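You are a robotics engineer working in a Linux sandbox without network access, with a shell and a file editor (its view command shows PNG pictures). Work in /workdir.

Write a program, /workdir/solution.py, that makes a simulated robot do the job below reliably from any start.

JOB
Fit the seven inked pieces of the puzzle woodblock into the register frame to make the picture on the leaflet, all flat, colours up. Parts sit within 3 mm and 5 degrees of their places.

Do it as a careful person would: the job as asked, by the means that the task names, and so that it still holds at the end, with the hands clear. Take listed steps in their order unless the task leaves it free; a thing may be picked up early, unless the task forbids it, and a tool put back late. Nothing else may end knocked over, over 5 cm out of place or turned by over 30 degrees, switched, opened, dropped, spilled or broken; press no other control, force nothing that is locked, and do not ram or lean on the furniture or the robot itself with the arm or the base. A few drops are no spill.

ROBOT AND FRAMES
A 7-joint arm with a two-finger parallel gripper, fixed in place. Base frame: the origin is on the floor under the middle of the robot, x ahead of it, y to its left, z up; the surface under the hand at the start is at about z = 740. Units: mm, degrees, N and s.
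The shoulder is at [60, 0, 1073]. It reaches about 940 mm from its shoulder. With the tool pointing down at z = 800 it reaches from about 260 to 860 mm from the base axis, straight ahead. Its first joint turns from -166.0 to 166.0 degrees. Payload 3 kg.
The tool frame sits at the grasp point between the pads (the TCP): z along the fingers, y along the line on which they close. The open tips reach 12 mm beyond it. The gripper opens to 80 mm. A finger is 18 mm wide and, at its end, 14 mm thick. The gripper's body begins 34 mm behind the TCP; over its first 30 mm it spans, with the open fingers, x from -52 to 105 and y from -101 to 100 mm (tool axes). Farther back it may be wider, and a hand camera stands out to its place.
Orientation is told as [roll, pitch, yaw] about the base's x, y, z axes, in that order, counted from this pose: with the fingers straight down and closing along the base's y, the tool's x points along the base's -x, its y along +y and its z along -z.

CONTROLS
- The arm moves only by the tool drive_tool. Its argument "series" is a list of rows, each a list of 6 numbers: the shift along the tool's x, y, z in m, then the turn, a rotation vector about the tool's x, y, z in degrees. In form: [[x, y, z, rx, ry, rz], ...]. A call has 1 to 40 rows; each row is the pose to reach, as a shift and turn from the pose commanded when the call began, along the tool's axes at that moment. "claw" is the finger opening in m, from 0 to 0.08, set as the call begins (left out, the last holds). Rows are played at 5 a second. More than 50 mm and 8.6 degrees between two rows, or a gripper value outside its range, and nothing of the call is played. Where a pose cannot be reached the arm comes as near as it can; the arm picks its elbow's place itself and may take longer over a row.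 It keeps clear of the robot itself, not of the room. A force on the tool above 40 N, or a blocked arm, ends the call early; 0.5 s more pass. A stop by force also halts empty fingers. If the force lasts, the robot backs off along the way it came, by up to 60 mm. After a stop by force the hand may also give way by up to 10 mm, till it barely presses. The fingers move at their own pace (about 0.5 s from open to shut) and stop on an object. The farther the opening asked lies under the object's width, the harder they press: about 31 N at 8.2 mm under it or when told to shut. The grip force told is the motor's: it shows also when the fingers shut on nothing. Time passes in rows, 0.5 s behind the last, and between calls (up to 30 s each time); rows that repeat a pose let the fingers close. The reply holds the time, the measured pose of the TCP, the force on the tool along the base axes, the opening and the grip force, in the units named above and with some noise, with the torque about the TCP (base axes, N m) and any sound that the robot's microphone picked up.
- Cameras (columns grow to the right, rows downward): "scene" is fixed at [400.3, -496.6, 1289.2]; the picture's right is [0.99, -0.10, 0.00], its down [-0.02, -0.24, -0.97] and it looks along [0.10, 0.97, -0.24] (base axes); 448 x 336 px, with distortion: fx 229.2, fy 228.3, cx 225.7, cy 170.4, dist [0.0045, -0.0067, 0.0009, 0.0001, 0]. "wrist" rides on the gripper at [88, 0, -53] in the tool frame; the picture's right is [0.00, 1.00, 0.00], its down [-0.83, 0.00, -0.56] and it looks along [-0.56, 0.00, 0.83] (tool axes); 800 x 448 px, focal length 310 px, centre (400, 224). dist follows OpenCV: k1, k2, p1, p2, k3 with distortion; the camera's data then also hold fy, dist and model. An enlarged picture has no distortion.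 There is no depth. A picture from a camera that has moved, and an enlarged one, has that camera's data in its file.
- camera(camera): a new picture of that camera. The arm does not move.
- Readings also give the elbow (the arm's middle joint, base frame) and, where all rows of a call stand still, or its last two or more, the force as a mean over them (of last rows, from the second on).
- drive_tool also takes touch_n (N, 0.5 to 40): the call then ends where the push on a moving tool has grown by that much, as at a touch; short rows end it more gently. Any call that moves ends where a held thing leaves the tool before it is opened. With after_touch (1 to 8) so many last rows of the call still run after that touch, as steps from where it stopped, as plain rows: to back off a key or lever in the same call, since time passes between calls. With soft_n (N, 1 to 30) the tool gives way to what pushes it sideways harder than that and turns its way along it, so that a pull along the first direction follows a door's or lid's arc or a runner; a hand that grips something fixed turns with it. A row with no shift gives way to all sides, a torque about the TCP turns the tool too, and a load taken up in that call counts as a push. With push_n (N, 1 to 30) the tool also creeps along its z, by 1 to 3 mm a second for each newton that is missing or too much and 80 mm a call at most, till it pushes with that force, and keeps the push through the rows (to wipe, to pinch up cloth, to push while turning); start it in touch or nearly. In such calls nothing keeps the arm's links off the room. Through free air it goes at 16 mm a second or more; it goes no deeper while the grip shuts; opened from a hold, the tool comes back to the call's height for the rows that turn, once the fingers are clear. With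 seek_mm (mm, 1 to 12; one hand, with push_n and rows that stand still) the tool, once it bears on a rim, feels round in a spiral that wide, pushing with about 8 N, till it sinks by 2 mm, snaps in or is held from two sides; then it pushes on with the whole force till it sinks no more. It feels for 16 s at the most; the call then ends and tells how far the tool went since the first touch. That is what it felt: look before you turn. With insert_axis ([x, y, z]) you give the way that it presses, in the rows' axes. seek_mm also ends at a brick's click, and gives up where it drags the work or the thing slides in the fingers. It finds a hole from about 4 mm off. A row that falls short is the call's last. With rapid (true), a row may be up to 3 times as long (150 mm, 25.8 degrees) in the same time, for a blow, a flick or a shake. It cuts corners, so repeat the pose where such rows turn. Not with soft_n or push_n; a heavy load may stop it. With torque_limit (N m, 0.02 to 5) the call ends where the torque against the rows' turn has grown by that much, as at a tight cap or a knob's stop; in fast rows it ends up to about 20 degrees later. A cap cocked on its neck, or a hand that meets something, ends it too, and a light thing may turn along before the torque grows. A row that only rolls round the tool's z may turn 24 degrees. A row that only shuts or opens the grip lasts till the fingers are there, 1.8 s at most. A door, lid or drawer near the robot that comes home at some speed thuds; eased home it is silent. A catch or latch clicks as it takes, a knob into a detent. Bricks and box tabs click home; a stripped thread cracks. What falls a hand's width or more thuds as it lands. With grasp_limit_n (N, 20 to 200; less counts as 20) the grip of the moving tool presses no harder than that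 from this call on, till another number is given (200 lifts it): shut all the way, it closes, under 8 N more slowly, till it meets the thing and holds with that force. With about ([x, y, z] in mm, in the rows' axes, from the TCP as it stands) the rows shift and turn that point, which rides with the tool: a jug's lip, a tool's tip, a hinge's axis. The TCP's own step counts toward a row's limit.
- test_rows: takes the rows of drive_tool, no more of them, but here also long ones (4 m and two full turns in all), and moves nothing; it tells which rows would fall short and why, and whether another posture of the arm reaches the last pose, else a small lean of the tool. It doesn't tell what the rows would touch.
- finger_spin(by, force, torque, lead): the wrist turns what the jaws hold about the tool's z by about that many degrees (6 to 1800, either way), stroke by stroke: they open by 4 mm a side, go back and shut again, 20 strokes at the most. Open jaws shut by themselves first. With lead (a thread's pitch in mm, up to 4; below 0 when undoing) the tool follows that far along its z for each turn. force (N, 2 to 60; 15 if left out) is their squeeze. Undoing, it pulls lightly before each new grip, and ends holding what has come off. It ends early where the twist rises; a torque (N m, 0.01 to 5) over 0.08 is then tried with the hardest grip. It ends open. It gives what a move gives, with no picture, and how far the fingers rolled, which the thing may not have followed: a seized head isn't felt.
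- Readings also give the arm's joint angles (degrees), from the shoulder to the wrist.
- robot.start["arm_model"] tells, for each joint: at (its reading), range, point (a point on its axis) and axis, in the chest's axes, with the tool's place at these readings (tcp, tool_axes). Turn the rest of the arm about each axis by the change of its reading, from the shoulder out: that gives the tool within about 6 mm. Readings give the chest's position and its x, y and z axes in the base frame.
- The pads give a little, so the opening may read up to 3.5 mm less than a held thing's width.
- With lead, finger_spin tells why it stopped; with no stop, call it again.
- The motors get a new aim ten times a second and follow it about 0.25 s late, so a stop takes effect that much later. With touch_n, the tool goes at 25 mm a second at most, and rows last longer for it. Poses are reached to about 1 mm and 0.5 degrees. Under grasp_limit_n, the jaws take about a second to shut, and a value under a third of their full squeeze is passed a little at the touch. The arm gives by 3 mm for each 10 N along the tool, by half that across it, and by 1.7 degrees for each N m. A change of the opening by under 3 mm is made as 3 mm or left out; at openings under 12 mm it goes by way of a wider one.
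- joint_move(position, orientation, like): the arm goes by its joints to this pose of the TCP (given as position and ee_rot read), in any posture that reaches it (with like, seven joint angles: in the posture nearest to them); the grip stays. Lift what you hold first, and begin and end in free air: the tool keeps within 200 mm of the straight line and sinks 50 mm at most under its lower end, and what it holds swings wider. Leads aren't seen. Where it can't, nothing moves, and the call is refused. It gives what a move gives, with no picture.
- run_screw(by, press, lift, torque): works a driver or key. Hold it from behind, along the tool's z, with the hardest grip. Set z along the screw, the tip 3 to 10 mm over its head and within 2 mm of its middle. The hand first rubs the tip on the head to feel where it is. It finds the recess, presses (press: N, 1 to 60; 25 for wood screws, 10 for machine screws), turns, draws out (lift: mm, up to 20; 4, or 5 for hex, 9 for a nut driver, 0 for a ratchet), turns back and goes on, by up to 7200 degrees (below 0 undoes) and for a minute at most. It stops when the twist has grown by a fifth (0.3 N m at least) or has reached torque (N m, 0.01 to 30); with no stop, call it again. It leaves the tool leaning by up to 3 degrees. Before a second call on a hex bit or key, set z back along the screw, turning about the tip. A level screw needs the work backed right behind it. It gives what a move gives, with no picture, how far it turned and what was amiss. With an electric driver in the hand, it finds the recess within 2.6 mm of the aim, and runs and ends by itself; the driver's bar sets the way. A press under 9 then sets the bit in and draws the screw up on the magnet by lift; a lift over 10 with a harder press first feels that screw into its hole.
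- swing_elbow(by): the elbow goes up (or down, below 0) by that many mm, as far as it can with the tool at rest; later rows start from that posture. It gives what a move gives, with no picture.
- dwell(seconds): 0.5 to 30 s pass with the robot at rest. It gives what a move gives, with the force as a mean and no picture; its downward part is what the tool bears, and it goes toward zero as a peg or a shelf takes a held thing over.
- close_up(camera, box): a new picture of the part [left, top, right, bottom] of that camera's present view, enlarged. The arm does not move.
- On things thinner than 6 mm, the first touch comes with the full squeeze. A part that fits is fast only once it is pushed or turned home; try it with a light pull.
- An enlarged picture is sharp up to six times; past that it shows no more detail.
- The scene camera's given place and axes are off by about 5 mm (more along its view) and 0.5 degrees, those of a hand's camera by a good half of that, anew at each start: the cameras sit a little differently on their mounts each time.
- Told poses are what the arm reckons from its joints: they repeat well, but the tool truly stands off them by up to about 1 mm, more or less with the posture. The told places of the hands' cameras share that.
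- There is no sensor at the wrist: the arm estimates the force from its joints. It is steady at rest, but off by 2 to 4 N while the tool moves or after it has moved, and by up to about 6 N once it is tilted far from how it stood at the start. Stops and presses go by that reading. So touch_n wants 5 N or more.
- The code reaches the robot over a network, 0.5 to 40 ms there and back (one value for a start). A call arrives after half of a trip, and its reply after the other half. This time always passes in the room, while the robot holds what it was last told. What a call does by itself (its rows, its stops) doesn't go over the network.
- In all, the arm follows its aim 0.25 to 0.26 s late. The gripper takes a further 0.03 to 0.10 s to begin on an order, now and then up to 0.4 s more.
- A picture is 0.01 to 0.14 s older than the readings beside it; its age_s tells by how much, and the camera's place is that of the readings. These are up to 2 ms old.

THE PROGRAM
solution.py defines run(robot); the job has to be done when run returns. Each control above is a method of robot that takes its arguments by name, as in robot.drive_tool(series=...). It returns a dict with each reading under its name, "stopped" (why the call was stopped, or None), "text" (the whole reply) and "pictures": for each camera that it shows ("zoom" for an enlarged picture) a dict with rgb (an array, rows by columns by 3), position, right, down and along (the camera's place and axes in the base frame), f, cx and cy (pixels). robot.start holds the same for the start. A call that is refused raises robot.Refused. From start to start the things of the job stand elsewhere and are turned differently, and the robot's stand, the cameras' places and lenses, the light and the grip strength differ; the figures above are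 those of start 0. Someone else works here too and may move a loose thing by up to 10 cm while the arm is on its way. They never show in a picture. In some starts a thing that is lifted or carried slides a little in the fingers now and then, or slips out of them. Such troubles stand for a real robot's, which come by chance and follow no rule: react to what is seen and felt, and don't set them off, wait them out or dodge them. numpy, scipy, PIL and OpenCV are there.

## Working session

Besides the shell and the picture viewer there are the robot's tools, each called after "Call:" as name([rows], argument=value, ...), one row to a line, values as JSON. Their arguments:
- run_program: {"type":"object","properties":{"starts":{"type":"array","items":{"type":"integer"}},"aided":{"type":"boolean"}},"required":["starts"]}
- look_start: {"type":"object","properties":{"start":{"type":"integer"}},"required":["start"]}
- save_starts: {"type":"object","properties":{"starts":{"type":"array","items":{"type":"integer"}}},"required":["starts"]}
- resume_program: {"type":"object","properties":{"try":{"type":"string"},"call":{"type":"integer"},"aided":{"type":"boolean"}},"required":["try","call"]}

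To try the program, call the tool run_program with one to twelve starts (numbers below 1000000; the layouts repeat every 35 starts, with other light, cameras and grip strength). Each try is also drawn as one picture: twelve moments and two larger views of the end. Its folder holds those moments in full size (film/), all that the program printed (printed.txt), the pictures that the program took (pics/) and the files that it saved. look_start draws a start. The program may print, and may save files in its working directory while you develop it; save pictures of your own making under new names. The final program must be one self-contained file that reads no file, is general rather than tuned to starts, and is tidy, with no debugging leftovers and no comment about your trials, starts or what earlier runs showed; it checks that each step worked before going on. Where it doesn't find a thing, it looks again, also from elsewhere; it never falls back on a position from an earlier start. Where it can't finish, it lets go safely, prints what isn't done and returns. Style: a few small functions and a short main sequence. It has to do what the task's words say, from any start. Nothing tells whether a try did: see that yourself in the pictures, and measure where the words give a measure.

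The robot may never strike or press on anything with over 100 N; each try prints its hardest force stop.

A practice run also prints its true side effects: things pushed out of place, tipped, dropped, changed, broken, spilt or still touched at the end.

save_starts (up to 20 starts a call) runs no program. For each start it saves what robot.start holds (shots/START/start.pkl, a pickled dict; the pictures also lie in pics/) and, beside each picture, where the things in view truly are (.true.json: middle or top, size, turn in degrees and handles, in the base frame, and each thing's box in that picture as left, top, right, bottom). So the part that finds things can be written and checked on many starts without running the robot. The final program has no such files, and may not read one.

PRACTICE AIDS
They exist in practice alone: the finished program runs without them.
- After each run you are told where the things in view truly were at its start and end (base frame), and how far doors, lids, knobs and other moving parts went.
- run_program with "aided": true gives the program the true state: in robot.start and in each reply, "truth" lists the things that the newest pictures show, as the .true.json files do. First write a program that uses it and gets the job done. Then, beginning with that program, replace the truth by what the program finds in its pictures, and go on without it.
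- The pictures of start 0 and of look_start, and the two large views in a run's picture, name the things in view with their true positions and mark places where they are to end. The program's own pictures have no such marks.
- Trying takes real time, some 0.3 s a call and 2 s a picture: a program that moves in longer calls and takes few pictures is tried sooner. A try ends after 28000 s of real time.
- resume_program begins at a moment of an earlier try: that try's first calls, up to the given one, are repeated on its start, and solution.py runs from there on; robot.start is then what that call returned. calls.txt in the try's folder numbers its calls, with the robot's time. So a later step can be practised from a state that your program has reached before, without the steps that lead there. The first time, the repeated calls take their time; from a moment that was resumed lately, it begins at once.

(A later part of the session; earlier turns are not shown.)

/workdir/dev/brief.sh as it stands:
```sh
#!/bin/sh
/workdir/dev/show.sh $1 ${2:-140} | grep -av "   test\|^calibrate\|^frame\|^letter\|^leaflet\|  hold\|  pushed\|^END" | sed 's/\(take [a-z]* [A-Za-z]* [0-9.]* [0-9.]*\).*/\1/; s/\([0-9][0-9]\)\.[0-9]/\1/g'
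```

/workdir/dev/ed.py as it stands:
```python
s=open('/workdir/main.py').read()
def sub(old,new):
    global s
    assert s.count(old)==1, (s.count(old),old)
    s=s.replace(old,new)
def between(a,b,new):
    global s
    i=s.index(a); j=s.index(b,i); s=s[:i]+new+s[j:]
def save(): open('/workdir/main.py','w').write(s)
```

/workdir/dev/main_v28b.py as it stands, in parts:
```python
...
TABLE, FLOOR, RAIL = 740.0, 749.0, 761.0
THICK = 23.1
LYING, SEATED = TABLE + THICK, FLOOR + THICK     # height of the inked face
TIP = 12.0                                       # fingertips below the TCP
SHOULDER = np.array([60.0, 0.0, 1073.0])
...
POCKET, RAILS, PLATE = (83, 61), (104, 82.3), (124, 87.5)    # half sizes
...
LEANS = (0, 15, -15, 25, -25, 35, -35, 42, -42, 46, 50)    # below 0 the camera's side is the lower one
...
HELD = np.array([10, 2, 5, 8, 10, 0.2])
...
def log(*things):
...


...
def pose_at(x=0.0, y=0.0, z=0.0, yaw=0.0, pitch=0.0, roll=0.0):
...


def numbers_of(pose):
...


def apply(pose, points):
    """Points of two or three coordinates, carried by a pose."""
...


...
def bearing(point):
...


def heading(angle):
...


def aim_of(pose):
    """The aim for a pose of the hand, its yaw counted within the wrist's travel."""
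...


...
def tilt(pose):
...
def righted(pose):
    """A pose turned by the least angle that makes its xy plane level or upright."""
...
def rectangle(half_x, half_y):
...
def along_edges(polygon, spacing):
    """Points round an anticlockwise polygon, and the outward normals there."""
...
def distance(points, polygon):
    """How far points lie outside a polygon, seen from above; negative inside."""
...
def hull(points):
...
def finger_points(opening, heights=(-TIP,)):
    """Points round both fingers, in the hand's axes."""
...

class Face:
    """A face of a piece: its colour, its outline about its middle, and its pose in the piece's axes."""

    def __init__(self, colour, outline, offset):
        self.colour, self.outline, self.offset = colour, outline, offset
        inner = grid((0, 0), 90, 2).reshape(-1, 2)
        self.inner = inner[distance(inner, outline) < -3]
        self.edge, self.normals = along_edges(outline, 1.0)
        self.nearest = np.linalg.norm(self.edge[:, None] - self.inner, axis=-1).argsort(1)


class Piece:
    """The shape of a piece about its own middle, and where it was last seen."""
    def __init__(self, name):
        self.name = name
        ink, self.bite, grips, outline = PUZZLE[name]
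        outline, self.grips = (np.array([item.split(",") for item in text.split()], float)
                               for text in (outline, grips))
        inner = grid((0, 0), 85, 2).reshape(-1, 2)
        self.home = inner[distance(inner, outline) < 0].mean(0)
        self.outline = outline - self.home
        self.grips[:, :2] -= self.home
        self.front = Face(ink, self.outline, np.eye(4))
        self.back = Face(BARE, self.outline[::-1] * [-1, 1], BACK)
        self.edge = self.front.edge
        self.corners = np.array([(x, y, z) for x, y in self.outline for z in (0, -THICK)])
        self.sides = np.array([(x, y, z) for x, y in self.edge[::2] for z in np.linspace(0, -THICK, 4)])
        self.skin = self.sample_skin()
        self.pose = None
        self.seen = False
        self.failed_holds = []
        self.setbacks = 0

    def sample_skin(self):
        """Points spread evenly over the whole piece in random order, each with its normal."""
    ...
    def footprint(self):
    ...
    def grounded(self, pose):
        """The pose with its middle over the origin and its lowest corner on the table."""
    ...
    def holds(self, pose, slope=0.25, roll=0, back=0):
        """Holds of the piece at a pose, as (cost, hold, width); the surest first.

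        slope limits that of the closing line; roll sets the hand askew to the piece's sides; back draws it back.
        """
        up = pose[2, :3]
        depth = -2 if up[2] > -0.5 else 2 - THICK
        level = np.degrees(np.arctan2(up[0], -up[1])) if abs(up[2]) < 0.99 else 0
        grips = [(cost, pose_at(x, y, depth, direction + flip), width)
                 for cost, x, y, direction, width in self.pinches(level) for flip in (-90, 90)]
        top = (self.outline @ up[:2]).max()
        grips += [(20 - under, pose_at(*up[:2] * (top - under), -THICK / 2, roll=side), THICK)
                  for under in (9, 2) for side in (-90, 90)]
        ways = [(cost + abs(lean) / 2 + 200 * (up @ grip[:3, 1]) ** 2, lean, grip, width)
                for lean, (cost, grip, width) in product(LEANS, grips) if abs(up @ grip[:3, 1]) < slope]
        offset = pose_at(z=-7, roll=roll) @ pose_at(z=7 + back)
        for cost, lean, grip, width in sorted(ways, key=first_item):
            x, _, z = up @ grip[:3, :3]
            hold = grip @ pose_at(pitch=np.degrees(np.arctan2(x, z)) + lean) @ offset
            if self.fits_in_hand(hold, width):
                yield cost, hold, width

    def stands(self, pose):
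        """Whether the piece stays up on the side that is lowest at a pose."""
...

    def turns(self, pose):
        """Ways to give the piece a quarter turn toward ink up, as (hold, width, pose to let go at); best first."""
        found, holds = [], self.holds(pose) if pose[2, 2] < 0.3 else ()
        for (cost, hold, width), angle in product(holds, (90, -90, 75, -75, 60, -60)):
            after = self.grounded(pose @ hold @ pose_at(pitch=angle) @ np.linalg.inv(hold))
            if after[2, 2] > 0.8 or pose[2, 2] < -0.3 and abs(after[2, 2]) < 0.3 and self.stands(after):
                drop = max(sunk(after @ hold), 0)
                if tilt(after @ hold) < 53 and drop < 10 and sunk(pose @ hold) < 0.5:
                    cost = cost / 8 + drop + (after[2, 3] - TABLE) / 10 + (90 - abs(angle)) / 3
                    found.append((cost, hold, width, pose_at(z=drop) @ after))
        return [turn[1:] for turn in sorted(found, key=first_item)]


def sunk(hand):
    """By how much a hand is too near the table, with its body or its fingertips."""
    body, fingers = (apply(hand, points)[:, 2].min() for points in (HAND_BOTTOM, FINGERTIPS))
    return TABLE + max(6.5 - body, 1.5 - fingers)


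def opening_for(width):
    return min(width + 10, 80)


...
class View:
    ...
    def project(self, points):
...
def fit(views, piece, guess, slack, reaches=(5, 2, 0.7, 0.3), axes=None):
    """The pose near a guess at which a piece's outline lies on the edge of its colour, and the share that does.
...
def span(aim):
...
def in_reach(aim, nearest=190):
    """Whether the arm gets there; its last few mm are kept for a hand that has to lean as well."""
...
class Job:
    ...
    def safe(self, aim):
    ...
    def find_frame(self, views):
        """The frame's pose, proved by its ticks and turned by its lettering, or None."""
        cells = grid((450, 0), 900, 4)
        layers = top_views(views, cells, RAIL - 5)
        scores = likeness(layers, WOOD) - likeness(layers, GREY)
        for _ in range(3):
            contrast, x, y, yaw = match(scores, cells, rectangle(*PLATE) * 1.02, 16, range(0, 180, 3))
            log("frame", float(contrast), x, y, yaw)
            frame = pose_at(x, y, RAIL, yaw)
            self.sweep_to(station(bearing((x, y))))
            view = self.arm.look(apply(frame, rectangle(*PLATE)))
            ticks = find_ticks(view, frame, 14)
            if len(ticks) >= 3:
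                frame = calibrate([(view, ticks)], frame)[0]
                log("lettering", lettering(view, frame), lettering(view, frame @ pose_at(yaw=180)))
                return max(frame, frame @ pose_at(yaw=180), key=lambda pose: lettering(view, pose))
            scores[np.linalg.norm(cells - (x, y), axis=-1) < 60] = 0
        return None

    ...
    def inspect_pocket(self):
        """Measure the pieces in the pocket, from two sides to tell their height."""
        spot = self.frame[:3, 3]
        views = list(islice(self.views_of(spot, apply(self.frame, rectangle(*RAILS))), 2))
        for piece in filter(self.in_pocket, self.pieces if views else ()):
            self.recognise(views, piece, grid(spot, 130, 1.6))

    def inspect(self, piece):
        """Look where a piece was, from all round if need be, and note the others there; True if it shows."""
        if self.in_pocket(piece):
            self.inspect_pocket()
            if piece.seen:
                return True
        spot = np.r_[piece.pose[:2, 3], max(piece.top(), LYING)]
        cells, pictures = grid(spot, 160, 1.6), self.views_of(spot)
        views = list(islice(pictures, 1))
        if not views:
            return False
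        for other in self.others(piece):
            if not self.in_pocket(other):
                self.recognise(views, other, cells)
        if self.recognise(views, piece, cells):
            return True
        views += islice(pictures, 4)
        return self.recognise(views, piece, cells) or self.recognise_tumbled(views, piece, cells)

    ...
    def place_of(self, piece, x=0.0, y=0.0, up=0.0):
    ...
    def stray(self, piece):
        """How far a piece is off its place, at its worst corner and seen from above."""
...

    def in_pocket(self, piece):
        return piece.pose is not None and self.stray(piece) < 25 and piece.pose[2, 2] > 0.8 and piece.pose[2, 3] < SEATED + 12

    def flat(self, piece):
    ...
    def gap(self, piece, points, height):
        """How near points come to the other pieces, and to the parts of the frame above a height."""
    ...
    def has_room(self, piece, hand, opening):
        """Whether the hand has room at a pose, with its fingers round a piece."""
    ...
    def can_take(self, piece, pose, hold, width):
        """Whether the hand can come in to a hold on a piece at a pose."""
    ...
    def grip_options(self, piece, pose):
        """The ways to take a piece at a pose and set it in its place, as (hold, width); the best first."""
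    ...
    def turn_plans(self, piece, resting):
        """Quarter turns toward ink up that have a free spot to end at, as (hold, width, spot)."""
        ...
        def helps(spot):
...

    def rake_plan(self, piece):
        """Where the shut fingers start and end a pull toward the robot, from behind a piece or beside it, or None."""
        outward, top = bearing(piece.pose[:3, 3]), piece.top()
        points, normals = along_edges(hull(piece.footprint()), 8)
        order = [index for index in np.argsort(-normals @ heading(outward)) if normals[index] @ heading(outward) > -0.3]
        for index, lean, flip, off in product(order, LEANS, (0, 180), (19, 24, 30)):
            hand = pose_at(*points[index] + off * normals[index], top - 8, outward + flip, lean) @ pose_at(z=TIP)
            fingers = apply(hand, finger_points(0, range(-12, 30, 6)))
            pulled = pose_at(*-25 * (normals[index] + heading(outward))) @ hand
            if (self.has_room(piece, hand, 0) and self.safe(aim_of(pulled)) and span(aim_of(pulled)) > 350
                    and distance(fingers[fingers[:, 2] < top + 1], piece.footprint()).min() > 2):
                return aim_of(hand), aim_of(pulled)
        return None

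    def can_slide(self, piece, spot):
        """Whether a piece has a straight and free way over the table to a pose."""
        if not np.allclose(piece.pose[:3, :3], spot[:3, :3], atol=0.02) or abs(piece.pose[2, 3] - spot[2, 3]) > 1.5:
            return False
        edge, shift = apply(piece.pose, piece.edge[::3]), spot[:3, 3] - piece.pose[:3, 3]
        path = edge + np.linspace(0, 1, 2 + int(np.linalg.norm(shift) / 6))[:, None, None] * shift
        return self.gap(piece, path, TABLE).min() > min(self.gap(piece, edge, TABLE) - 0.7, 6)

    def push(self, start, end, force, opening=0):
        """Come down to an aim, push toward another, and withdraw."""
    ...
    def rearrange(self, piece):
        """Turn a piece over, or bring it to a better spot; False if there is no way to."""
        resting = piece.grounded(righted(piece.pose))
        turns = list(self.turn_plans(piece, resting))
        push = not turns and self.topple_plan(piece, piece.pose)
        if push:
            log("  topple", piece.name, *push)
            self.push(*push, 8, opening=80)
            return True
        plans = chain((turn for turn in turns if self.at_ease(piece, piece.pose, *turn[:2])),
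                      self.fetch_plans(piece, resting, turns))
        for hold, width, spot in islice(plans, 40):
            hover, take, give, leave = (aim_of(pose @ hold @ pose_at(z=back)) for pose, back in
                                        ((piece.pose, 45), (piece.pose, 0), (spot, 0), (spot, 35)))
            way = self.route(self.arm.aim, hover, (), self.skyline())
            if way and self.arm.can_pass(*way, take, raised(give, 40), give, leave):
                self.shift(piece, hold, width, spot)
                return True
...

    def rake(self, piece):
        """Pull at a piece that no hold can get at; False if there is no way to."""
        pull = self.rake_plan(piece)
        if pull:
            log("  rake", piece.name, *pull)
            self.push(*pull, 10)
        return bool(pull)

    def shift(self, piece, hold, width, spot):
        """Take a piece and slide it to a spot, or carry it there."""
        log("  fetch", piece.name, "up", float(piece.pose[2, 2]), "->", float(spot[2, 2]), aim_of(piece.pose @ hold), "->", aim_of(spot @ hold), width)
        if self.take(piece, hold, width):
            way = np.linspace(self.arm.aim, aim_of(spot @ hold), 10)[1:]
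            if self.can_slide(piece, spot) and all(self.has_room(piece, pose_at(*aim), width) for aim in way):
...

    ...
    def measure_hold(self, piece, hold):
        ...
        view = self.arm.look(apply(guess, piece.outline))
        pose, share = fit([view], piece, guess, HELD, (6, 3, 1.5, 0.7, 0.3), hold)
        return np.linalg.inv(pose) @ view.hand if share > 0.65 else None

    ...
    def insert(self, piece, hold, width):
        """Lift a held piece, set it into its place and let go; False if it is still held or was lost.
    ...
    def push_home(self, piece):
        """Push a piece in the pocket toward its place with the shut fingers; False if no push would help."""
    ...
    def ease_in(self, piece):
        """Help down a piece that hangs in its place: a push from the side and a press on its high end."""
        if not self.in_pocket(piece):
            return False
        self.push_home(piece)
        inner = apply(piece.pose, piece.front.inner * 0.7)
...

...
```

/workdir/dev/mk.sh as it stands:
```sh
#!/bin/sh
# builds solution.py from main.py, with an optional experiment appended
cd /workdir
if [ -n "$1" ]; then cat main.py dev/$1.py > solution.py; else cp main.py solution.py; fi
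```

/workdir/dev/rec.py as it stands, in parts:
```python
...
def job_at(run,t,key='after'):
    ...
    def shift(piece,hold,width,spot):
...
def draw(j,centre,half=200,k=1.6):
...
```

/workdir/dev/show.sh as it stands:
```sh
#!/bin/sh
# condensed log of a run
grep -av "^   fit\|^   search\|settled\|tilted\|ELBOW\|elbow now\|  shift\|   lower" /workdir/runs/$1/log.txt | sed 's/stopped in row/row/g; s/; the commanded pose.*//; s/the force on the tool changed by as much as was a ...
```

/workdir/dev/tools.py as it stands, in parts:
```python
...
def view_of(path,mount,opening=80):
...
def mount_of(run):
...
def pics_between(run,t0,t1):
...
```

```bash
cd /workdir && grep -a -n "LOCATED sail\|take sail" runs/029_start20/log.txt | cut -c1-160; cat > /tmp/a.py <<'E'
import sys; sys.path.insert(0,'/workdir/dev')
from tools import *
def plog(*a): print(*[np.round(t, 2).tolist() if isinstance(t, (np.ndarray, float)) else t for t in a])
main.log=lambda *a:None
run='029_start20'; p=Piece('sail'); tiles=[]
L=[l for l in open(f'/workdir/runs/{run}/log.txt',errors='ignore') if l.startswith('LOCATED sail')]
t1=float(L[-1].split()[-1]); t0=float(L[-2].split()[-1])
for t,path in pics_between(run,t0+10,t1-10):
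    if 'zoom' not in path: continue
    v=view_of(path,mount_of(run),70)
    hold=pose_at(4.78,7.11,6.12,180)
    guess=v.hand@np.linalg.inv(hold)@pose_at(0,0,0); print(t)
    guess=v.hand@pose_at(-2,0,-2.5)@np.linalg.inv(hold)
    im=np.nan_to_num(v.rgb).astype(np.uint8).copy()
    for k in range(4):
        pose,share=fit([v],p,guess,HELD,(6,3,1.5,.7,.3)[k:],hold)
        plog(share,numbers_of(np.linalg.inv(pose)@v.hand))
        if k==0: cv2.polylines(im,[np.int32(v.project(apply(pose,p.outline))*16)],True,(255,0,0),1,cv2.LINE_AA,4)
    tiles.append(cv2.resize(im,(600,336),interpolation=cv2.INTER_AREA))
tiles=(tiles+[tiles[0]*0]*4)[:4]
Image.fromarray(np.vstack([np.hstack(tiles[i:i+2]) for i in (0,2)])).save('/workdir/dev/v.png')
E
python3 /tmp/a.py
```

```text
227:LOCATED sail [824.72, -7.01, 763.55, 157.38, 0.06, -0.02] offset [238.71, 169.71, -8.45, -116.54, 0.06, -0.02] t 503.2
230:  take sail True 50.7 52.2 37.8 [-0.36, -0.41, 0.42, 0.07, 0.18, -0.2]
251:LOCATED sail [658.64, 220.84, 778.52, -83.14, 0.23, 14.95] offset [0.03, 19.61, 6.52, 2.94, 0.23, 14.95] t 558.9
254:  take sail True 69.9 71.2 37.1 [0.14, -0.16, 0.26, -0.04, 0.27, -0.01]
291:LOCATED sail [638.86, 221.57, 772.13, -86.98, 0.03, 0.0] offset [-2.05, -0.08, 0.13, -0.9, 0.03, 0.0] t 608.3
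575.0
0.94 [2.45, 7.57, 8.06, -179.81, 0.56, -0.03]
0.95 [2.46, 7.57, 8.06, -179.82, 0.57, -0.04]
0.85 [2.74, 6.94, 7.98, -178.5, -0.62, -0.08]
0.94 [2.47, 7.57, 8.07, -179.83, 0.57, -0.04]
583.7
0.91 [1.2, 7.63, 6.83, -178.61, -0.95, -0.07]
0.92 [1.2, 7.63, 6.83, -178.6, -0.95, -0.07]
0.94 [2.39, 7.55, 8.0, -179.79, 0.54, -0.03]
0.93 [2.39, 7.56, 8.0, -179.79, 0.54, -0.03]
585.2
0.99 [2.43, 7.55, 8.03, -179.82, 0.52, -0.04]
0.99 [2.43, 7.55, 8.04, -179.82, 0.53, -0.04]
0.99 [2.43, 7.55, 8.03, -179.82, 0.52, -0.04]
0.99 [2.43, 7.55, 8.04, -179.83, 0.53, -0.04]
589.0
0.96 [2.46, 7.54, 8.06, -179.82, 0.56, -0.04]
0.96 [2.46, 7.54, 8.06, -179.82, 0.56, -0.04]
0.96 [2.46, 7.54, 8.07, -179.82, 0.56, -0.04]
0.96 [2.47, 7.55, 8.07, -179.81, 0.57, -0.04]
```

View /workdir/dev/v.png

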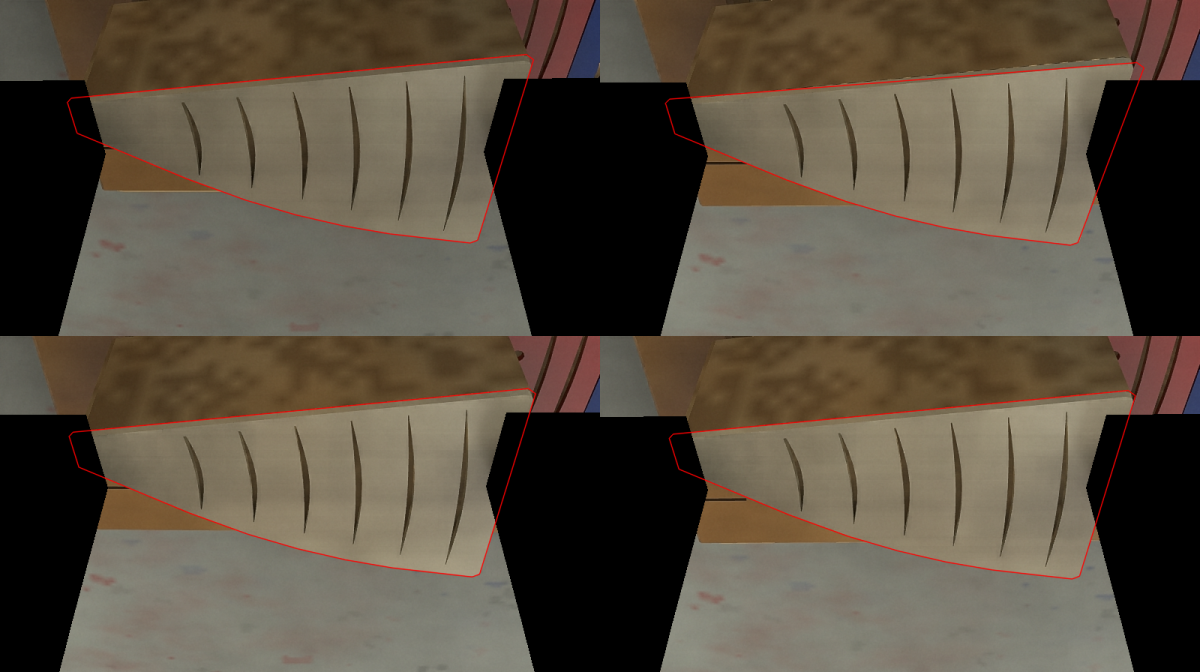

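```bash
cd /workdir && cat > /tmp/e.py <<'E'
exec(open('/workdir/dev/ed.py').read())
sub("""        pose, share = fit([view], piece, guess, HELD, (6, 3, 1.5, 0.7, 0.3), hold)
""","""        fits = [fit([view], piece, guess, HELD, (6, 3, 1.5, 0.7, 0.3)[first:], hold) for first in (2, 1, 0)]
        pose, share = max(fits, key=lambda found: found[1])
""")
save()
E
python3 /tmp/e.py; cat > /tmp/a.py <<'E'
import sys; sys.path.insert(0,'/workdir/dev')
from rec import *
import time
for run,t in (('028_start0',992),('028_start0',1027),('028_start0',1120),('028_start16',298)):
    j,p,r=job_at(run,t); t0=time.time()
    resting=p.grounded(righted(p.pose)); turns=list(j.turn_plans(p,resting))
    H=list(p.holds(p.pose,0.72))
    print(run,t,p.name,np.round(numbers_of(p.pose)),'r',np.round(np.hypot(*p.pose[:2,3]-SHOULDER[:2])),'turns',len(turns),'holds',len(H),'safe',sum(j.safe(aim_of(p.pose@h)) for _,h,w in H),'reach',sum(in_reach(aim_of(p.pose@h)) for _,h,w in H),'can',sum(j.can_take(p,p.pose,h,w) for _,h,w in H))
    print(j.rearrange(p),time.time()-t0)
E
python3 /tmp/a.py; dev/brief.sh 028_start0 120 | grep -a -A40 "DROP cloud" | head -40
```

```text
028_start0 992 cloud [521. 653. 740.  44.  -0. 180.] r 799.0 turns 32 holds 640 safe 0 reach 82 can 0
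False 8.99240779876709
028_start0 1027 cloud [ 505.  620.  740.   47.    0. -180.] r 764.0 turns 32 holds 640 safe 212 reach 485 can 0
False 12.303166389465332
028_start0 1120 cloud [507. 617. 740.  35.  -0. 180.] r 762.0 turns 32 holds 640 safe 185 reach 450 can 0
shift cloud [473.0, 649.5, 766.7, -45.3, 15.0, 0.0] [290.9, 633.6, 766.9, -0.3, 15.0, 0.0] 24.6 -1.0
True 10.735852241516113
028_start16 298 headland [745. 417. 740. 139.   0. 180.] r 802.0 turns 32 holds 705 safe 28 reach 133 can 17
shift headland [756.0, 396.9, 760.8, -81.1, 15.0, 0.0] [674.7, 295.5, 761.1, -81.1, 15.0, 0.0] 34.5 -1.0
True 4.720389366149902
DROP cloud 45 45
  LOST cloud [508 591 831] 971
LOCATED cloud [520 653 739 43 0 179]  t 992
  rake cloud [523 688 764 234 42 0] [500 644 764 234 42 0]
LOCATED cloud [505 620 739 46 0 -179]  t 1027
  rake cloud [542 644 764 234 35 0] [519 600 764 234 35 0]
  NA [519 600 764 234 35 0] [17 33 1.9 0.4 0.6 0.3] row 7: TOUCH
LOCATED cloud [502 616 739 41 0 -180]  t 1059
  rake cloud [542 638 765 234 25 0] [518 595 765 234 25 0]
  NA [518 595 765 234 25 0] [22 37 0.4 -0.3 -0.1 -0.2] row 5: TOUCH
LOCATED cloud [503 616 739 40 0 179]  t 1090
  rake cloud [544 637 765 234 25 0] [518 594 765 234 25 0]
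  NA [518 594 765 234 25 0] [22 35 3.5 0 0.6 0.4] row 6: TOUCH
LOCATED cloud [506 617 739 34 0 179]  t 1120
  rake cloud [549 633 765 234 25 0] [522 591 765 234 25 0]
  NA [522 591 765 234 25 0] [23 34 3.3 -0.1 0.6 0] row 6: TOUCH
LOCATED cloud [509 617 739 30 0 179]  t 1151
  fetch cloud up -1.0 -> -1.0 [491 638 761 -59 25 0] -> [312 637 761 -14 25 0] 31
  take cloud True 29 31
LOCATED cloud [342 635 739 73 0 -180]  t 1183
  fetch cloud up -1.0 -> 0 [315 637 760 163 42 0] -> [294 623 801 73 -48 0] 29
  take cloud True 30 29
  NA [294 624 801 73 -48 0] [0.4 0.1 13 0.1 0.5 -0.2] None [0.3 2.6 -0.8] J [58 44 10 121 -1.2 -32
  NA [287 599 838 74 -47 -0.2] [5.2 17 -15 0.1 0 0] None [2.0 3.5 -0.4] J [58 43 10 123 -1.3 -33
LOCATED cloud [302 643 775 -15 -0.3 -89]  t 1241
  fetch cloud up 0 -> 0 [299 632 818 164 0 -0.1] -> [285 595 818 164 0 0] 23
  take cloud True 23 23
LOCATED cloud [288 605 775 -16 -0.1 -89]  t 1289
  fetch cloud up 0 -> 0.9 [283 605 801 253 -24 0.1] -> [239 554 776 254 50 0.2] 29
  take cloud True 30 29
LOCATED cloud [247 578 763 -11 0 0]  t 1329
  take cloud True 49 49
LOCATED cloud [439 553 771 -39 0 0]  t 1378
```

```bash
cd /workdir && cat > /tmp/e.py <<'E'
exec(open('/workdir/dev/ed.py').read())
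sub("""        self.setbacks = 0
""","""        self.setbacks = 0
        self.pushed = False
""")
sub("""        grips += [(20 - under, pose_at(*up[:2] * (top - under), -THICK / 2, roll=side), THICK)
                  for under in (9, 2) for side in (-90, 90)]
""","""        for under, aside, side in product((9, 2), (0, 19, -19), (-90, 90)):
            x, y = up[:2] * (top - under) + aside * heading(level)
            grips.append((20 - under + abs(aside), pose_at(x, y, -THICK / 2, roll=side), THICK))
""")
between("    def turns(self, pose):","def sunk(hand):",'''    def turns(self, pose):
        """Ways to give the piece a quarter turn toward ink up, as (hold, width, pose to let go at); best first.

        If it stands so that there is none, and a push didn't lay it down, they bring it onto another side.
        """
        direct, sideways, holds = [], [], self.holds(pose) if pose[2, 2] < 0.3 else ()
        for (cost, hold, width), angle in product(holds, (90, -90, 75, -75, 60, -60)):
            after = self.grounded(pose @ hold @ pose_at(pitch=angle) @ np.linalg.inv(hold))
            if after[2, 2] > 0.8 or pose[2, 2] < -0.3 and abs(after[2, 2]) < 0.3 and self.stands(after):
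                found = direct
            elif self.pushed and abs(angle) == 90 and abs(after[2, 2]) < 0.3 and after[2, 3] < TABLE + 50:
                found = sideways
            else:
                continue
            drop = max(sunk(after @ hold), 0)
            if tilt(after @ hold) < 53 and drop < 10 and sunk(pose @ hold) < 0.5:
                cost = cost / 8 + drop + (after[2, 3] - TABLE) / 10 + (90 - abs(angle)) / 3
                found.append((cost, hold, width, pose_at(z=drop) @ after))
        return [turn[1:] for turn in sorted(direct or sideways, key=first_item)]


''')
sub("""        for piece in filter(self.in_pocket, self.pieces if views else ()):""","""        for piece in filter(self.on_frame, self.pieces if views else ()):""")
sub("""        if self.in_pocket(piece):
            self.inspect_pocket()""","""        if self.on_frame(piece):
            self.inspect_pocket()""")
sub("""            if not self.in_pocket(other):
                self.recognise""","""            if not self.on_frame(other):
                self.recognise""")
sub("""    def in_pocket(self, piece):
        return piece.pose is not None and self.stray(piece) < 25 and piece.pose[2, 2] > 0.8 and piece.pose[2, 3] < SEATED + 12
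""","""    def on_frame(self, piece):
        return piece.pose is not None and distance(piece.pose[:3, 3], apply(self.frame, rectangle(*RAILS))) < 0

    def in_pocket(self, piece):
        near = self.on_frame(piece) and self.stray(piece) < 25
        return near and piece.pose[2, 2] > 0.8 and piece.pose[2, 3] < SEATED + 12
""")
between("    def rake_plan(self, piece):","    def can_slide(self",'''    def leeway(self, piece, way):
        """How far a piece can be pushed along a direction before it meets something; 35 at most."""
        body, lengths = apply(piece.pose, piece.sides), np.arange(0, 40, 5)
        foot = body[body[:, 2] < body[:, 2].min() + 6]
        gaps = self.gap(piece, foot + lengths[:, None, None] * np.r_[way, 0], foot[:, 2].min() + 2)
        return lengths[np.minimum.accumulate(gaps) > min(gaps[0], 1) - 0.5].max()

    def fingers_beside(self, piece, point, normal):
        """A pose of the hand with its shut fingers just off a point of a piece's footprint, or None."""
        top, outward = piece.top(), bearing(point)
        for lean, turn, off in product(LEANS, (0, 180, 90), (14, 19, 24, 30)):
            hand = pose_at(*point + off * normal, top - 8, outward + turn, lean) @ pose_at(z=TIP)
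            fingers = apply(hand, finger_points(0, range(-12, 30, 6)))
            clear = distance(fingers[fingers[:, 2] < top + 1], piece.footprint()).min() > 2
            if clear and self.has_room(piece, hand, 0):
                return hand
        return None

    def rake_plans(self, piece):
        """Pushes that a piece has room to give way to, as (start, end, its pose after); toward the robot first."""
        outward, middle = heading(bearing(piece.pose[:3, 3])), apply(piece.pose, (0, 0, -THICK / 2))[:2]
        sides = sorted(zip(*along_edges(hull(piece.footprint()), 12)), key=lambda side: -side[1] @ outward)
        pushes = [(point, normal, -normal - outward) for point, normal in sides]
        pushes += [(point, normal, middle - point) for point, normal in sides]
        for point, normal, way in pushes:
            way = way / np.linalg.norm(way)
            length = self.leeway(piece, way)
            allowed = way @ normal < -0.58 and length > 5 and (way @ outward < 0.2 or self.on_frame(piece))
            start = self.fingers_beside(piece, point, normal) if allowed else None
            if start is not None:
                end = aim_of(pose_at(*way * (length + 7)) @ start)
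                if self.safe(end) and span(end) > 330:
                    yield aim_of(start), end, pose_at(*way * length) @ piece.pose

''')
sub("""            self.push(*push, 8, opening=80)
""","""            self.push(*push, 8, opening=80)
            piece.pushed = True
""")
between("    def rake(self, piece):","    def shift(self",'''    def rake(self, piece):
        """Push a piece that no hold can get at, if possible to where one can; False if there is no new way to."""
        holds = [hold[1:] for hold in islice(piece.holds(piece.pose), 40)]
        plans = [plan for plan in self.rake_plans(piece)
                 if all(np.linalg.norm(plan[0][:2] - start[:2]) > 12 for start in piece.raked_from)]
        helpful = (plan for plan in plans if any(self.can_take(piece, plan[2], *hold) for hold in holds))
        for start, end, _ in islice(chain(helpful, plans), 1):
            log("  rake", piece.name, start, end)
            piece.raked_from.append(start)
            self.push(start, end, 10)
        return bool(plans)

''')
sub("""        self.pushed = False
""","""        self.pushed = False
        self.raked_from = []
""")
sub("""        if not self.in_pocket(piece):
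            return False
        self.push_home(piece)""","""        if self.flat(piece) or not self.in_pocket(piece):
            return False
        self.push_home(piece)""")
sub("""            for _ in range(3):
                if not (self.flat(piece) and self.stray(piece) > 1.4 and self.push_home(piece) and self.inspect(piece)):
                    break
""","""            before = np.inf
            while self.flat(piece) and 1.4 < self.stray(piece) < 0.9 * before:
                before = self.stray(piece)
                if self.push_home(piece):
                    self.inspect(piece)
""")
save()
E
python3 /tmp/e.py; cat > /tmp/a.py <<'E'
import sys; sys.path.insert(0,'/workdir/dev')
from rec import *
import time
ims=[]
for run,t in (('029_start5',504),('029_start5',553),('029_start10',609),('029_start10',659),('028_start0',992),('028_start0',1027)):
    j,p,r=job_at(run,t); t0=time.time()
    plans=list(j.rake_plans(p)); got=[]
    j.push=lambda a,b,f: got.append((a,b))
    ok=j.rake(p); print(run,t,len(plans),ok,round(time.time()-t0))
    c=p.pose[:3,3].copy(); a=draw(j,c,130,1.5)
    if ok:
        p.pose=[q for q in plans if np.allclose(q[1],got[0][1])][0][2]; plog(*got[0]); a=np.minimum(a,draw(j,c,130,1.5)//2+128)
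        print(' then options',len(j.grip_options(p,p.pose)),j.rearrange(p))
    ims.append(a)
cv2.imwrite('/workdir/dev/v.png',np.vstack([np.hstack(ims[:3]),np.hstack(ims[3:])]))
j,p,r=job_at('029_start12',421); p.pushed=True
for k in range(3):
    t0=time.time(); print(j.rearrange(p),time.time()-t0)
E
python3 /tmp/a.py
```

```text
029_start5 504 11 True 4
[329.0, -691.3, 776.3, -67.7, 0.0, 0.0] [328.7, -674.3, 776.3, -67.7, 0.0, 0.0]
 then options 0 False
029_start5 553 0 False 3
029_start10 609 2 True 3
[560.9, 388.2, 776.2, 39.4, 0.0, 0.0] [548.6, 400.0, 776.2, 39.4, 0.0, 0.0]
 then options 0 False
029_start10 659 3 True 3
[500.1, 463.2, 776.2, 45.6, 0.0, 0.0] [514.1, 440.2, 776.2, 45.6, 0.0, 0.0]
 then options 0 False
028_start0 992 19 True 4
[519.6, 689.6, 766.7, 56.1, -15.0, 0.0] [499.6, 652.7, 766.7, 56.1, -15.0, 0.0]
 then options 0 False
028_start0 1027 16 True 2
[551.7, 590.4, 767.0, 51.6, 0.0, 0.0] [518.9, 607.3, 767.0, 51.6, 0.0, 0.0]
shift cloud [438.7, 659.9, 761.0, -43.4, 0.0, -0.0] [357.9, 599.9, 761.1, 46.6, -0.0, -0.0] 22.9 -1.0
 then options 0 True
shift hull [549.0, -316.6, 754.5, 134.0, 0.0, -0.1] [549.0, -316.6, 754.4, 89.0, -0.0, -0.0] 23.1 0.0
True 4.826818466186523
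shift hull [548.7, -335.6, 761.4, -91.0, 46.0, -0.0] [526.2, -345.9, 795.0, -46.0, -44.0, 0.0] 23.1 0.0
True 2.453563928604126
shift hull [539.8, -346.2, 779.8, -136.0, -0.0, 0.0] [532.9, -343.9, 779.8, -91.0, 0.0, 0.0] 23.4 0.0
True 4.4864795207977295
```

View /workdir/dev/v.png

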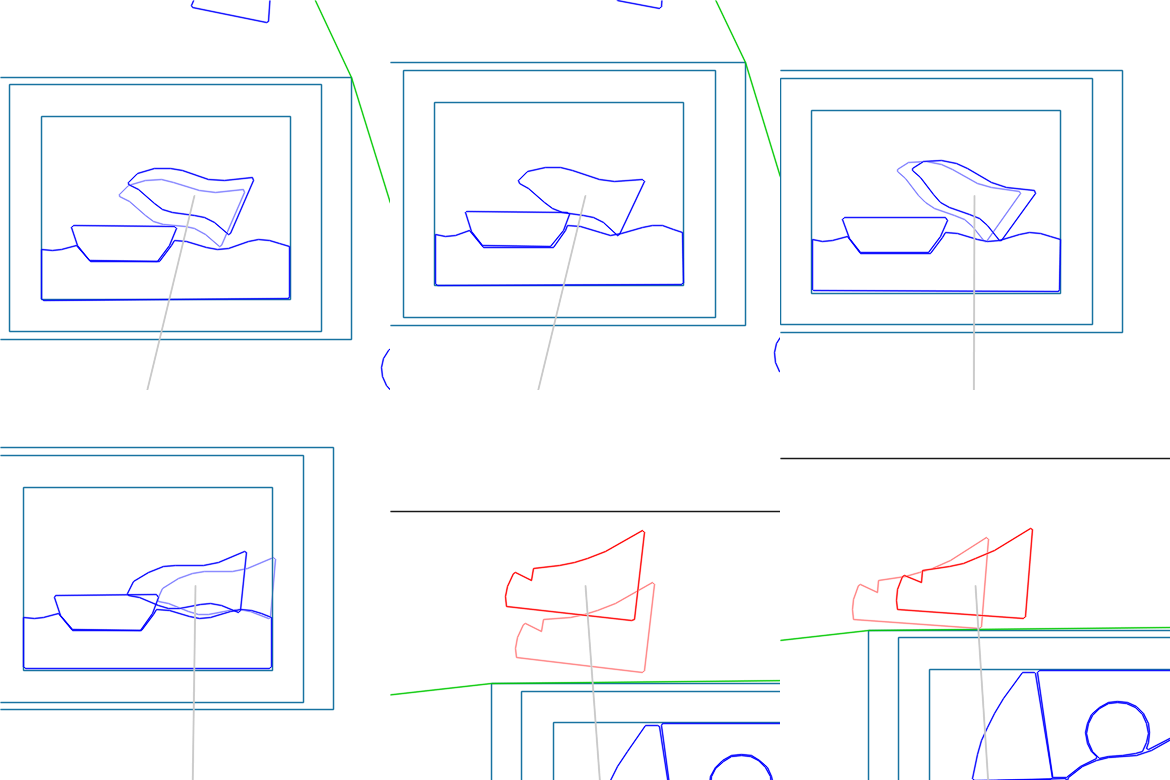

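```bash
cd /workdir && cat > /tmp/e.py <<'E'
exec(open('/workdir/dev/ed.py').read())
between("    def leeway(self, piece, way):","    def fingers_beside(self","")
between("    def rake_plans(self, piece):","    def can_slide(self",'''    def foresee_push(self, piece, hand, way):
        """Where shut fingers and a piece end when they push it along a direction, as far as there is room."""
        def overlaps(pose):
            points = apply(pose, piece.sides)
            gaps = self.gap(piece, points[foot, None], heights.min() + 2)
            return np.minimum(np.r_[gaps, distance(points[head], pusher)], 0)

        def moved(shift):
            return pose_at(*middle + shift[:2], yaw=shift[2]) @ pose_at(*-middle) @ pose

        pose, heights = piece.pose, apply(piece.pose, piece.sides)[:, 2]
        foot, head = heights < heights.min() + 6, heights > heights.max() - 6
        fingers = apply(hand, finger_points(0, range(-12, 30, 6)))
        pusher = hull(fingers[fingers[:, 2] < heights.max()])
        usual, drag = overlaps(pose), np.array([1, 1, np.radians(np.linalg.norm(piece.front.inner, axis=1).mean())])
        for _ in range(12):
            middle, pusher = apply(pose, (0, 0, -THICK / 2))[:2], pusher + 4 * way
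            step = least_squares(lambda shift: np.r_[shift * drag / 8, overlaps(moved(shift)) - usual], np.zeros(3),
                                 x_scale=4, max_nfev=6)
            if step.fun[3:].min() < -1 or not self.has_room(piece, pose_at(*4 * way) @ hand, 0):
                break
            hand, pose = pose_at(*4 * way) @ hand, moved(step.x)
        return hand, pose

    def rake_plans(self, piece):
        """Pushes of the shut fingers that weren't tried yet, as (start, end, the piece's pose after)."""
        for point, normal in zip(*along_edges(hull(piece.footprint()), 12)):
            start = self.fingers_beside(piece, point, normal)
            if start is None or any(np.linalg.norm((start - tried)[:3, 3]) < 8 for tried in piece.raked_from):
                continue
            for slant in (0, 45, -45):
                end, after = self.foresee_push(piece, start, apply(pose_at(yaw=slant), -normal)[:2])
                if abs(apply(after - piece.pose, piece.corners)).max() > 6:
                    yield start, end, after

''')
between("    def rake(self, piece):","    def shift(self",'''    def rake(self, piece):
        """Push a piece that no hold can get at to where the fingers have room, or nearer; False if no push helps."""
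        def merit(plan):
            hands = [(plan[2] @ hold, finger_points(opening_for(width))) for _, hold, width in holds]
            tips = [apply(hand, fingers) for hand, fingers in hands if self.safe(aim_of(hand))]
            room = max((self.gap(piece, points, points[:, 2].min()) for points in tips), default=-30)
            return min(room, 8) - np.linalg.norm(plan[2][:3, 3] - SHOULDER) / 20

        holds = list(islice(piece.holds(piece.pose), 40))
        plan = max(self.rake_plans(piece), key=merit, default=None)
        if plan:
            log("  rake", piece.name, aim_of(plan[0]), aim_of(plan[1]), numbers_of(plan[2]))
            piece.raked_from.append(plan[0])
            self.push(aim_of(plan[0]), aim_of(plan[1]), 10)
        return bool(plan)

''')
save()
E
python3 /tmp/e.py; cat > /tmp/a.py <<'E'
import sys; sys.path.insert(0,'/workdir/dev')
from rec import *
import time
ims=[]
for run,t in (('029_start5',504),('029_start5',553),('029_start10',609),('029_start10',659),('028_start0',992),('028_start0',1027)):
    j,p,r=job_at(run,t); t0=time.time(); got=[]
    main.log=lambda *a: got.append(a) if a[0]=='  rake' else None
    j.push=lambda *a,**k:None
    c=p.pose[:3,3].copy(); a=draw(j,c,130,1.5)
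    for k in range(3):
        ok=j.rake(p); print(run,t,ok,round(time.time()-t0))
        if not ok: break
        p.pose=pose_at(*got[-1][-1]); a=np.minimum(a,draw(j,c,130,1.5)//2+128)
        q=np.int32(((apply(np.linalg.inv(j.frame),[got[-1][2][:3],got[-1][3][:3]])[:,:2]-apply(np.linalg.inv(j.frame),c)[:2])*[1,-1]+130)*1.5)
        cv2.arrowedLine(a,tuple(map(int,q[0])),tuple(map(int,q[1])),(0,0,0),1)
        if j.grip_options(p,p.pose) or j.rearrange(p): print(' solved after',k+1); break
    ims.append(a)
cv2.imwrite('/workdir/dev/v.png',np.vstack([np.hstack(ims[:3]),np.hstack(ims[3:])]))
E
python3 /tmp/a.py
```

```text
029_start5 504 True 11
 solved after 1
029_start5 553 True 7
 solved after 1
029_start10 609 True 10
 solved after 1
029_start10 659 True 3
029_start10 659 True 14
029_start10 659 False 22
028_start0 992 True 16
shift cloud [473.4, 648.5, 761.1, 167.5, 15.0, -0.0] [304.2, 665.6, 761.1, 167.5, 15.0, -0.0] 24.6 -1.0
 solved after 1
028_start0 1027 True 15
shift cloud [428.2, 659.2, 761.0, -33.5, 0.0, -0.0] [358.4, 601.4, 761.1, 56.5, -0.0, 0.0] 22.9 -1.0
 solved after 1
```

View /workdir/dev/v.png

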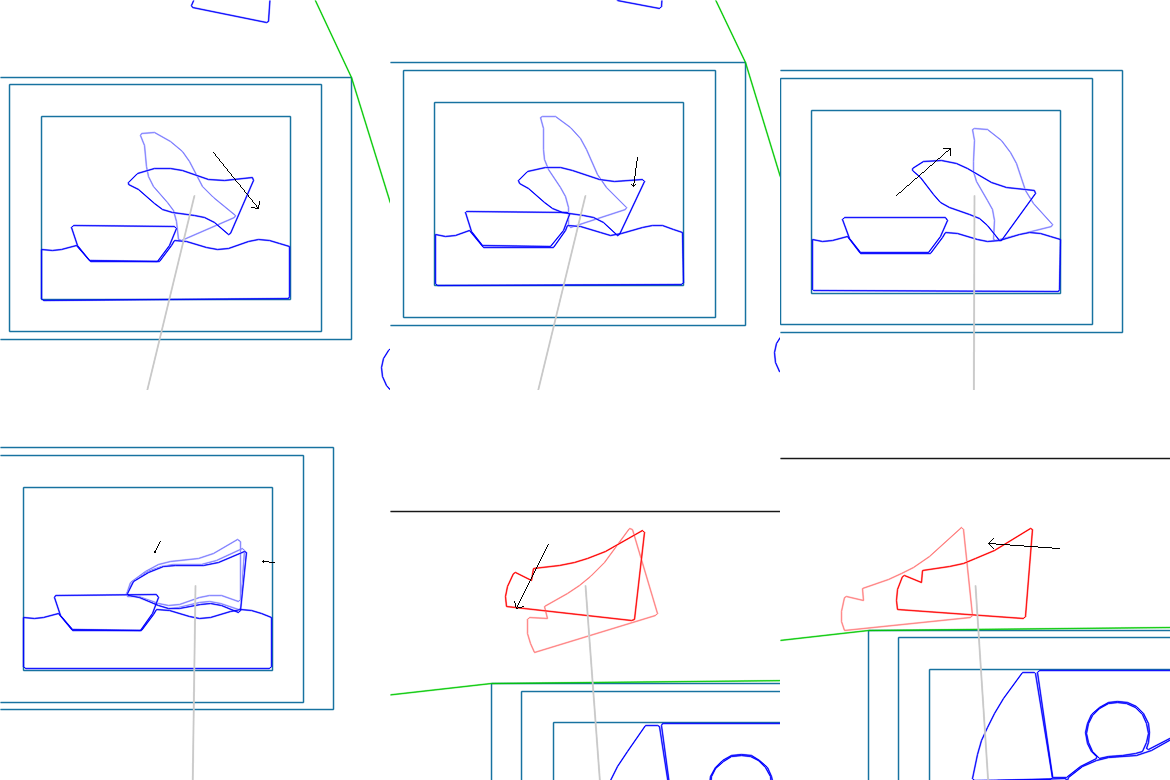

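```bash
cd /workdir && cat > /tmp/e.py <<'E'
exec(open('/workdir/dev/ed.py').read())
between("    def foresee_push(self","    def rake_plans(self",'''    def foresee_push(self, piece, hand, way):
        """Where shut fingers and a piece end when they push it along a direction, as far as there is room."""
        def gaps(pose):
            around = self.gap(piece, apply(pose, foot[:, None]), heights.min() + 2)
            return np.r_[around, distance(apply(pose, head), pusher)]

        def moved(shift):
            return pose_at(*middle + shift[:2], yaw=np.degrees(shift[2] / radius)) @ pose_at(*-middle) @ pose

        def costs(shift):
            return np.r_[shift / 8, np.minimum(gaps(moved(shift)) - allowed, 0)]

        pose, heights = piece.pose, apply(piece.pose, piece.sides)[:, 2]
        foot, head = piece.sides[heights < heights.min() + 6], piece.sides[heights > heights.max() - 6]
        fingers = apply(hand, SHUT_FINGERS)
        pusher = hull(fingers[fingers[:, 2] < heights.max()])
        allowed, radius = np.minimum(gaps(pose), 0), np.linalg.norm(piece.front.inner, axis=1).mean()
        for _ in range(12):
            middle, pusher = apply(pose, (0, 0, -THICK / 2))[:2], pusher + 4 * way
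            step = least_squares(costs, np.zeros(3), x_scale=4, max_nfev=6)
            if step.fun[3:].min() < -1 or not self.has_room(piece, pose_at(*4 * way) @ hand, 0):
                break
            hand, pose = pose_at(*4 * way) @ hand, moved(step.x)
        return hand, pose

''')
sub("fingers = apply(hand, finger_points(0, range(-12, 30, 6)))","fingers = apply(hand, SHUT_FINGERS)")
sub('''class Face:
''','''SHUT_FINGERS = finger_points(0, range(-12, 30, 6))


class Face:
''')
sub("""            return min(room, 8) - np.linalg.norm(plan[2][:3, 3] - SHOULDER) / 20
""","""            stray = abs(apply(plan[2] - self.place_of(piece), piece.corners)).max()
            return max(min(room, 8), 8 - stray) - np.linalg.norm(plan[2][:3, 3] - SHOULDER) / 20
""")
save()
E
python3 /tmp/e.py; python3 /tmp/a.py
```

```text
029_start5 504 True 11
 solved after 1
029_start5 553 True 7
 solved after 1
029_start10 609 True 10
 solved after 1
029_start10 659 True 5
shift headland [513.7, 450.3, 770.2, 83.6, 0.0, 0.0] [391.5, 332.0, 761.1, 83.6, -0.0, 0.0] 28.8 1.0
 solved after 1
028_start0 992 True 16
shift cloud [460.2, 664.3, 761.1, 156.9, 25.0, -0.0] [330.4, 670.9, 761.1, 157.0, 25.0, -0.0] 29.9 -1.0
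 solved after 1
028_start0 1027 True 15
shift cloud [426.2, 658.9, 761.0, -33.1, 0.0, -0.0] [356.9, 601.1, 761.1, 56.9, -0.0, -0.0] 22.9 -1.0
 solved after 1
```

View /workdir/dev/v.png

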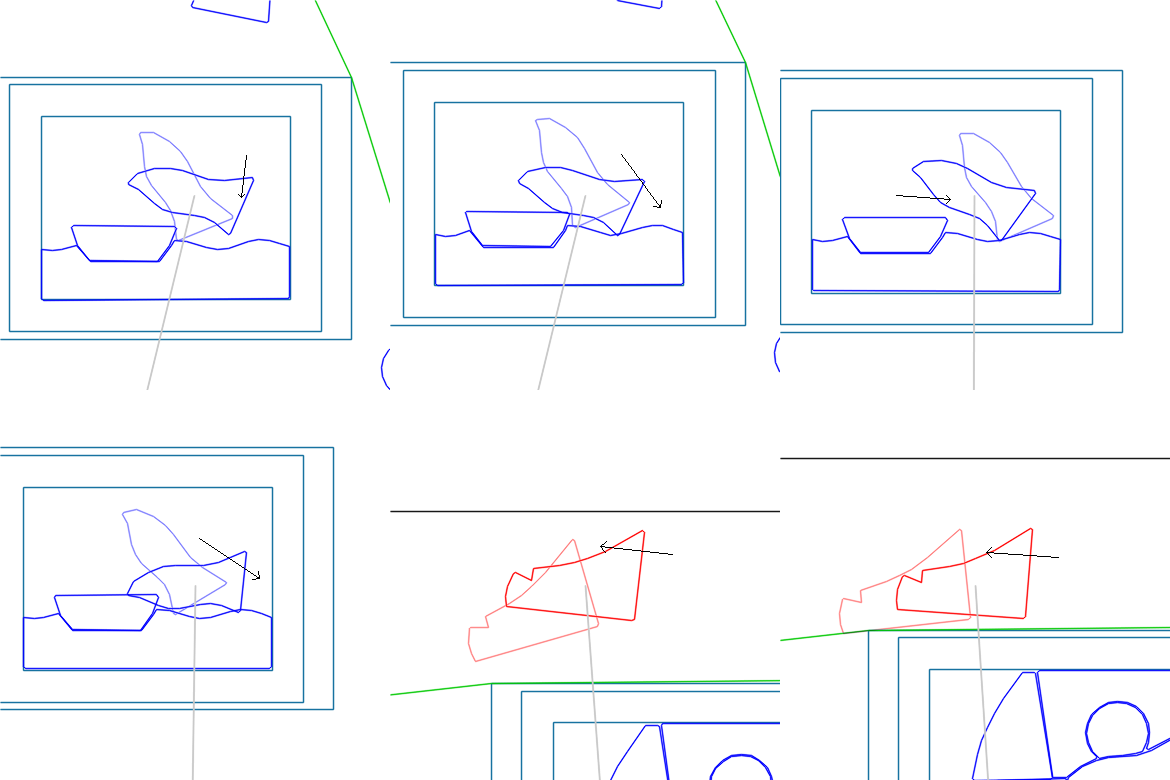

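```bash
cd /workdir && cat > /tmp/e.py <<'E'
exec(open('/workdir/dev/ed.py').read())
sub("""            if step.fun[3:].min() < -1 or not self.has_room(piece, pose_at(*4 * way) @ hand, 0):
""","""            jammed = step.fun[3:].min() < -1 or np.linalg.norm(step.x) > 7
            if jammed or not self.has_room(piece, pose_at(*4 * way) @ hand, 0):
""")
save()
E
python3 /tmp/e.py; python3 /tmp/a.py; dev/mk.sh; for a in "5 504" "10 659" "12 421"; do set -- $a; awk -v t=$2 '$2>=t && $2<t+4' runs/029_start$1/calls.txt | head -3; done
```

```text
029_start5 504 True 11
 solved after 1
029_start5 553 True 7
 solved after 1
029_start10 609 True 9
 solved after 1
029_start10 659 True 4
029_start10 659 True 16
029_start10 659 True 24
028_start0 992 True 15
shift cloud [460.2, 664.3, 761.1, 156.9, 25.0, -0.0] [330.4, 670.9, 761.1, 157.0, 25.0, -0.0] 29.9 -1.0
 solved after 1
028_start0 1027 True 13
shift cloud [426.2, 658.9, 761.0, -33.1, 0.0, -0.0] [356.9, 601.1, 761.1, 56.9, -0.0, -0.0] 22.9 -1.0
 solved after 1
303 504.4 s drive_tool
304 504.4 s camera
384 659.1 s drive_tool
385 659.2 s camera
386 662.4 s drive_tool
233 421.1 s drive_tool
234 421.9 s drive_tool
235 421.9 s camera
```

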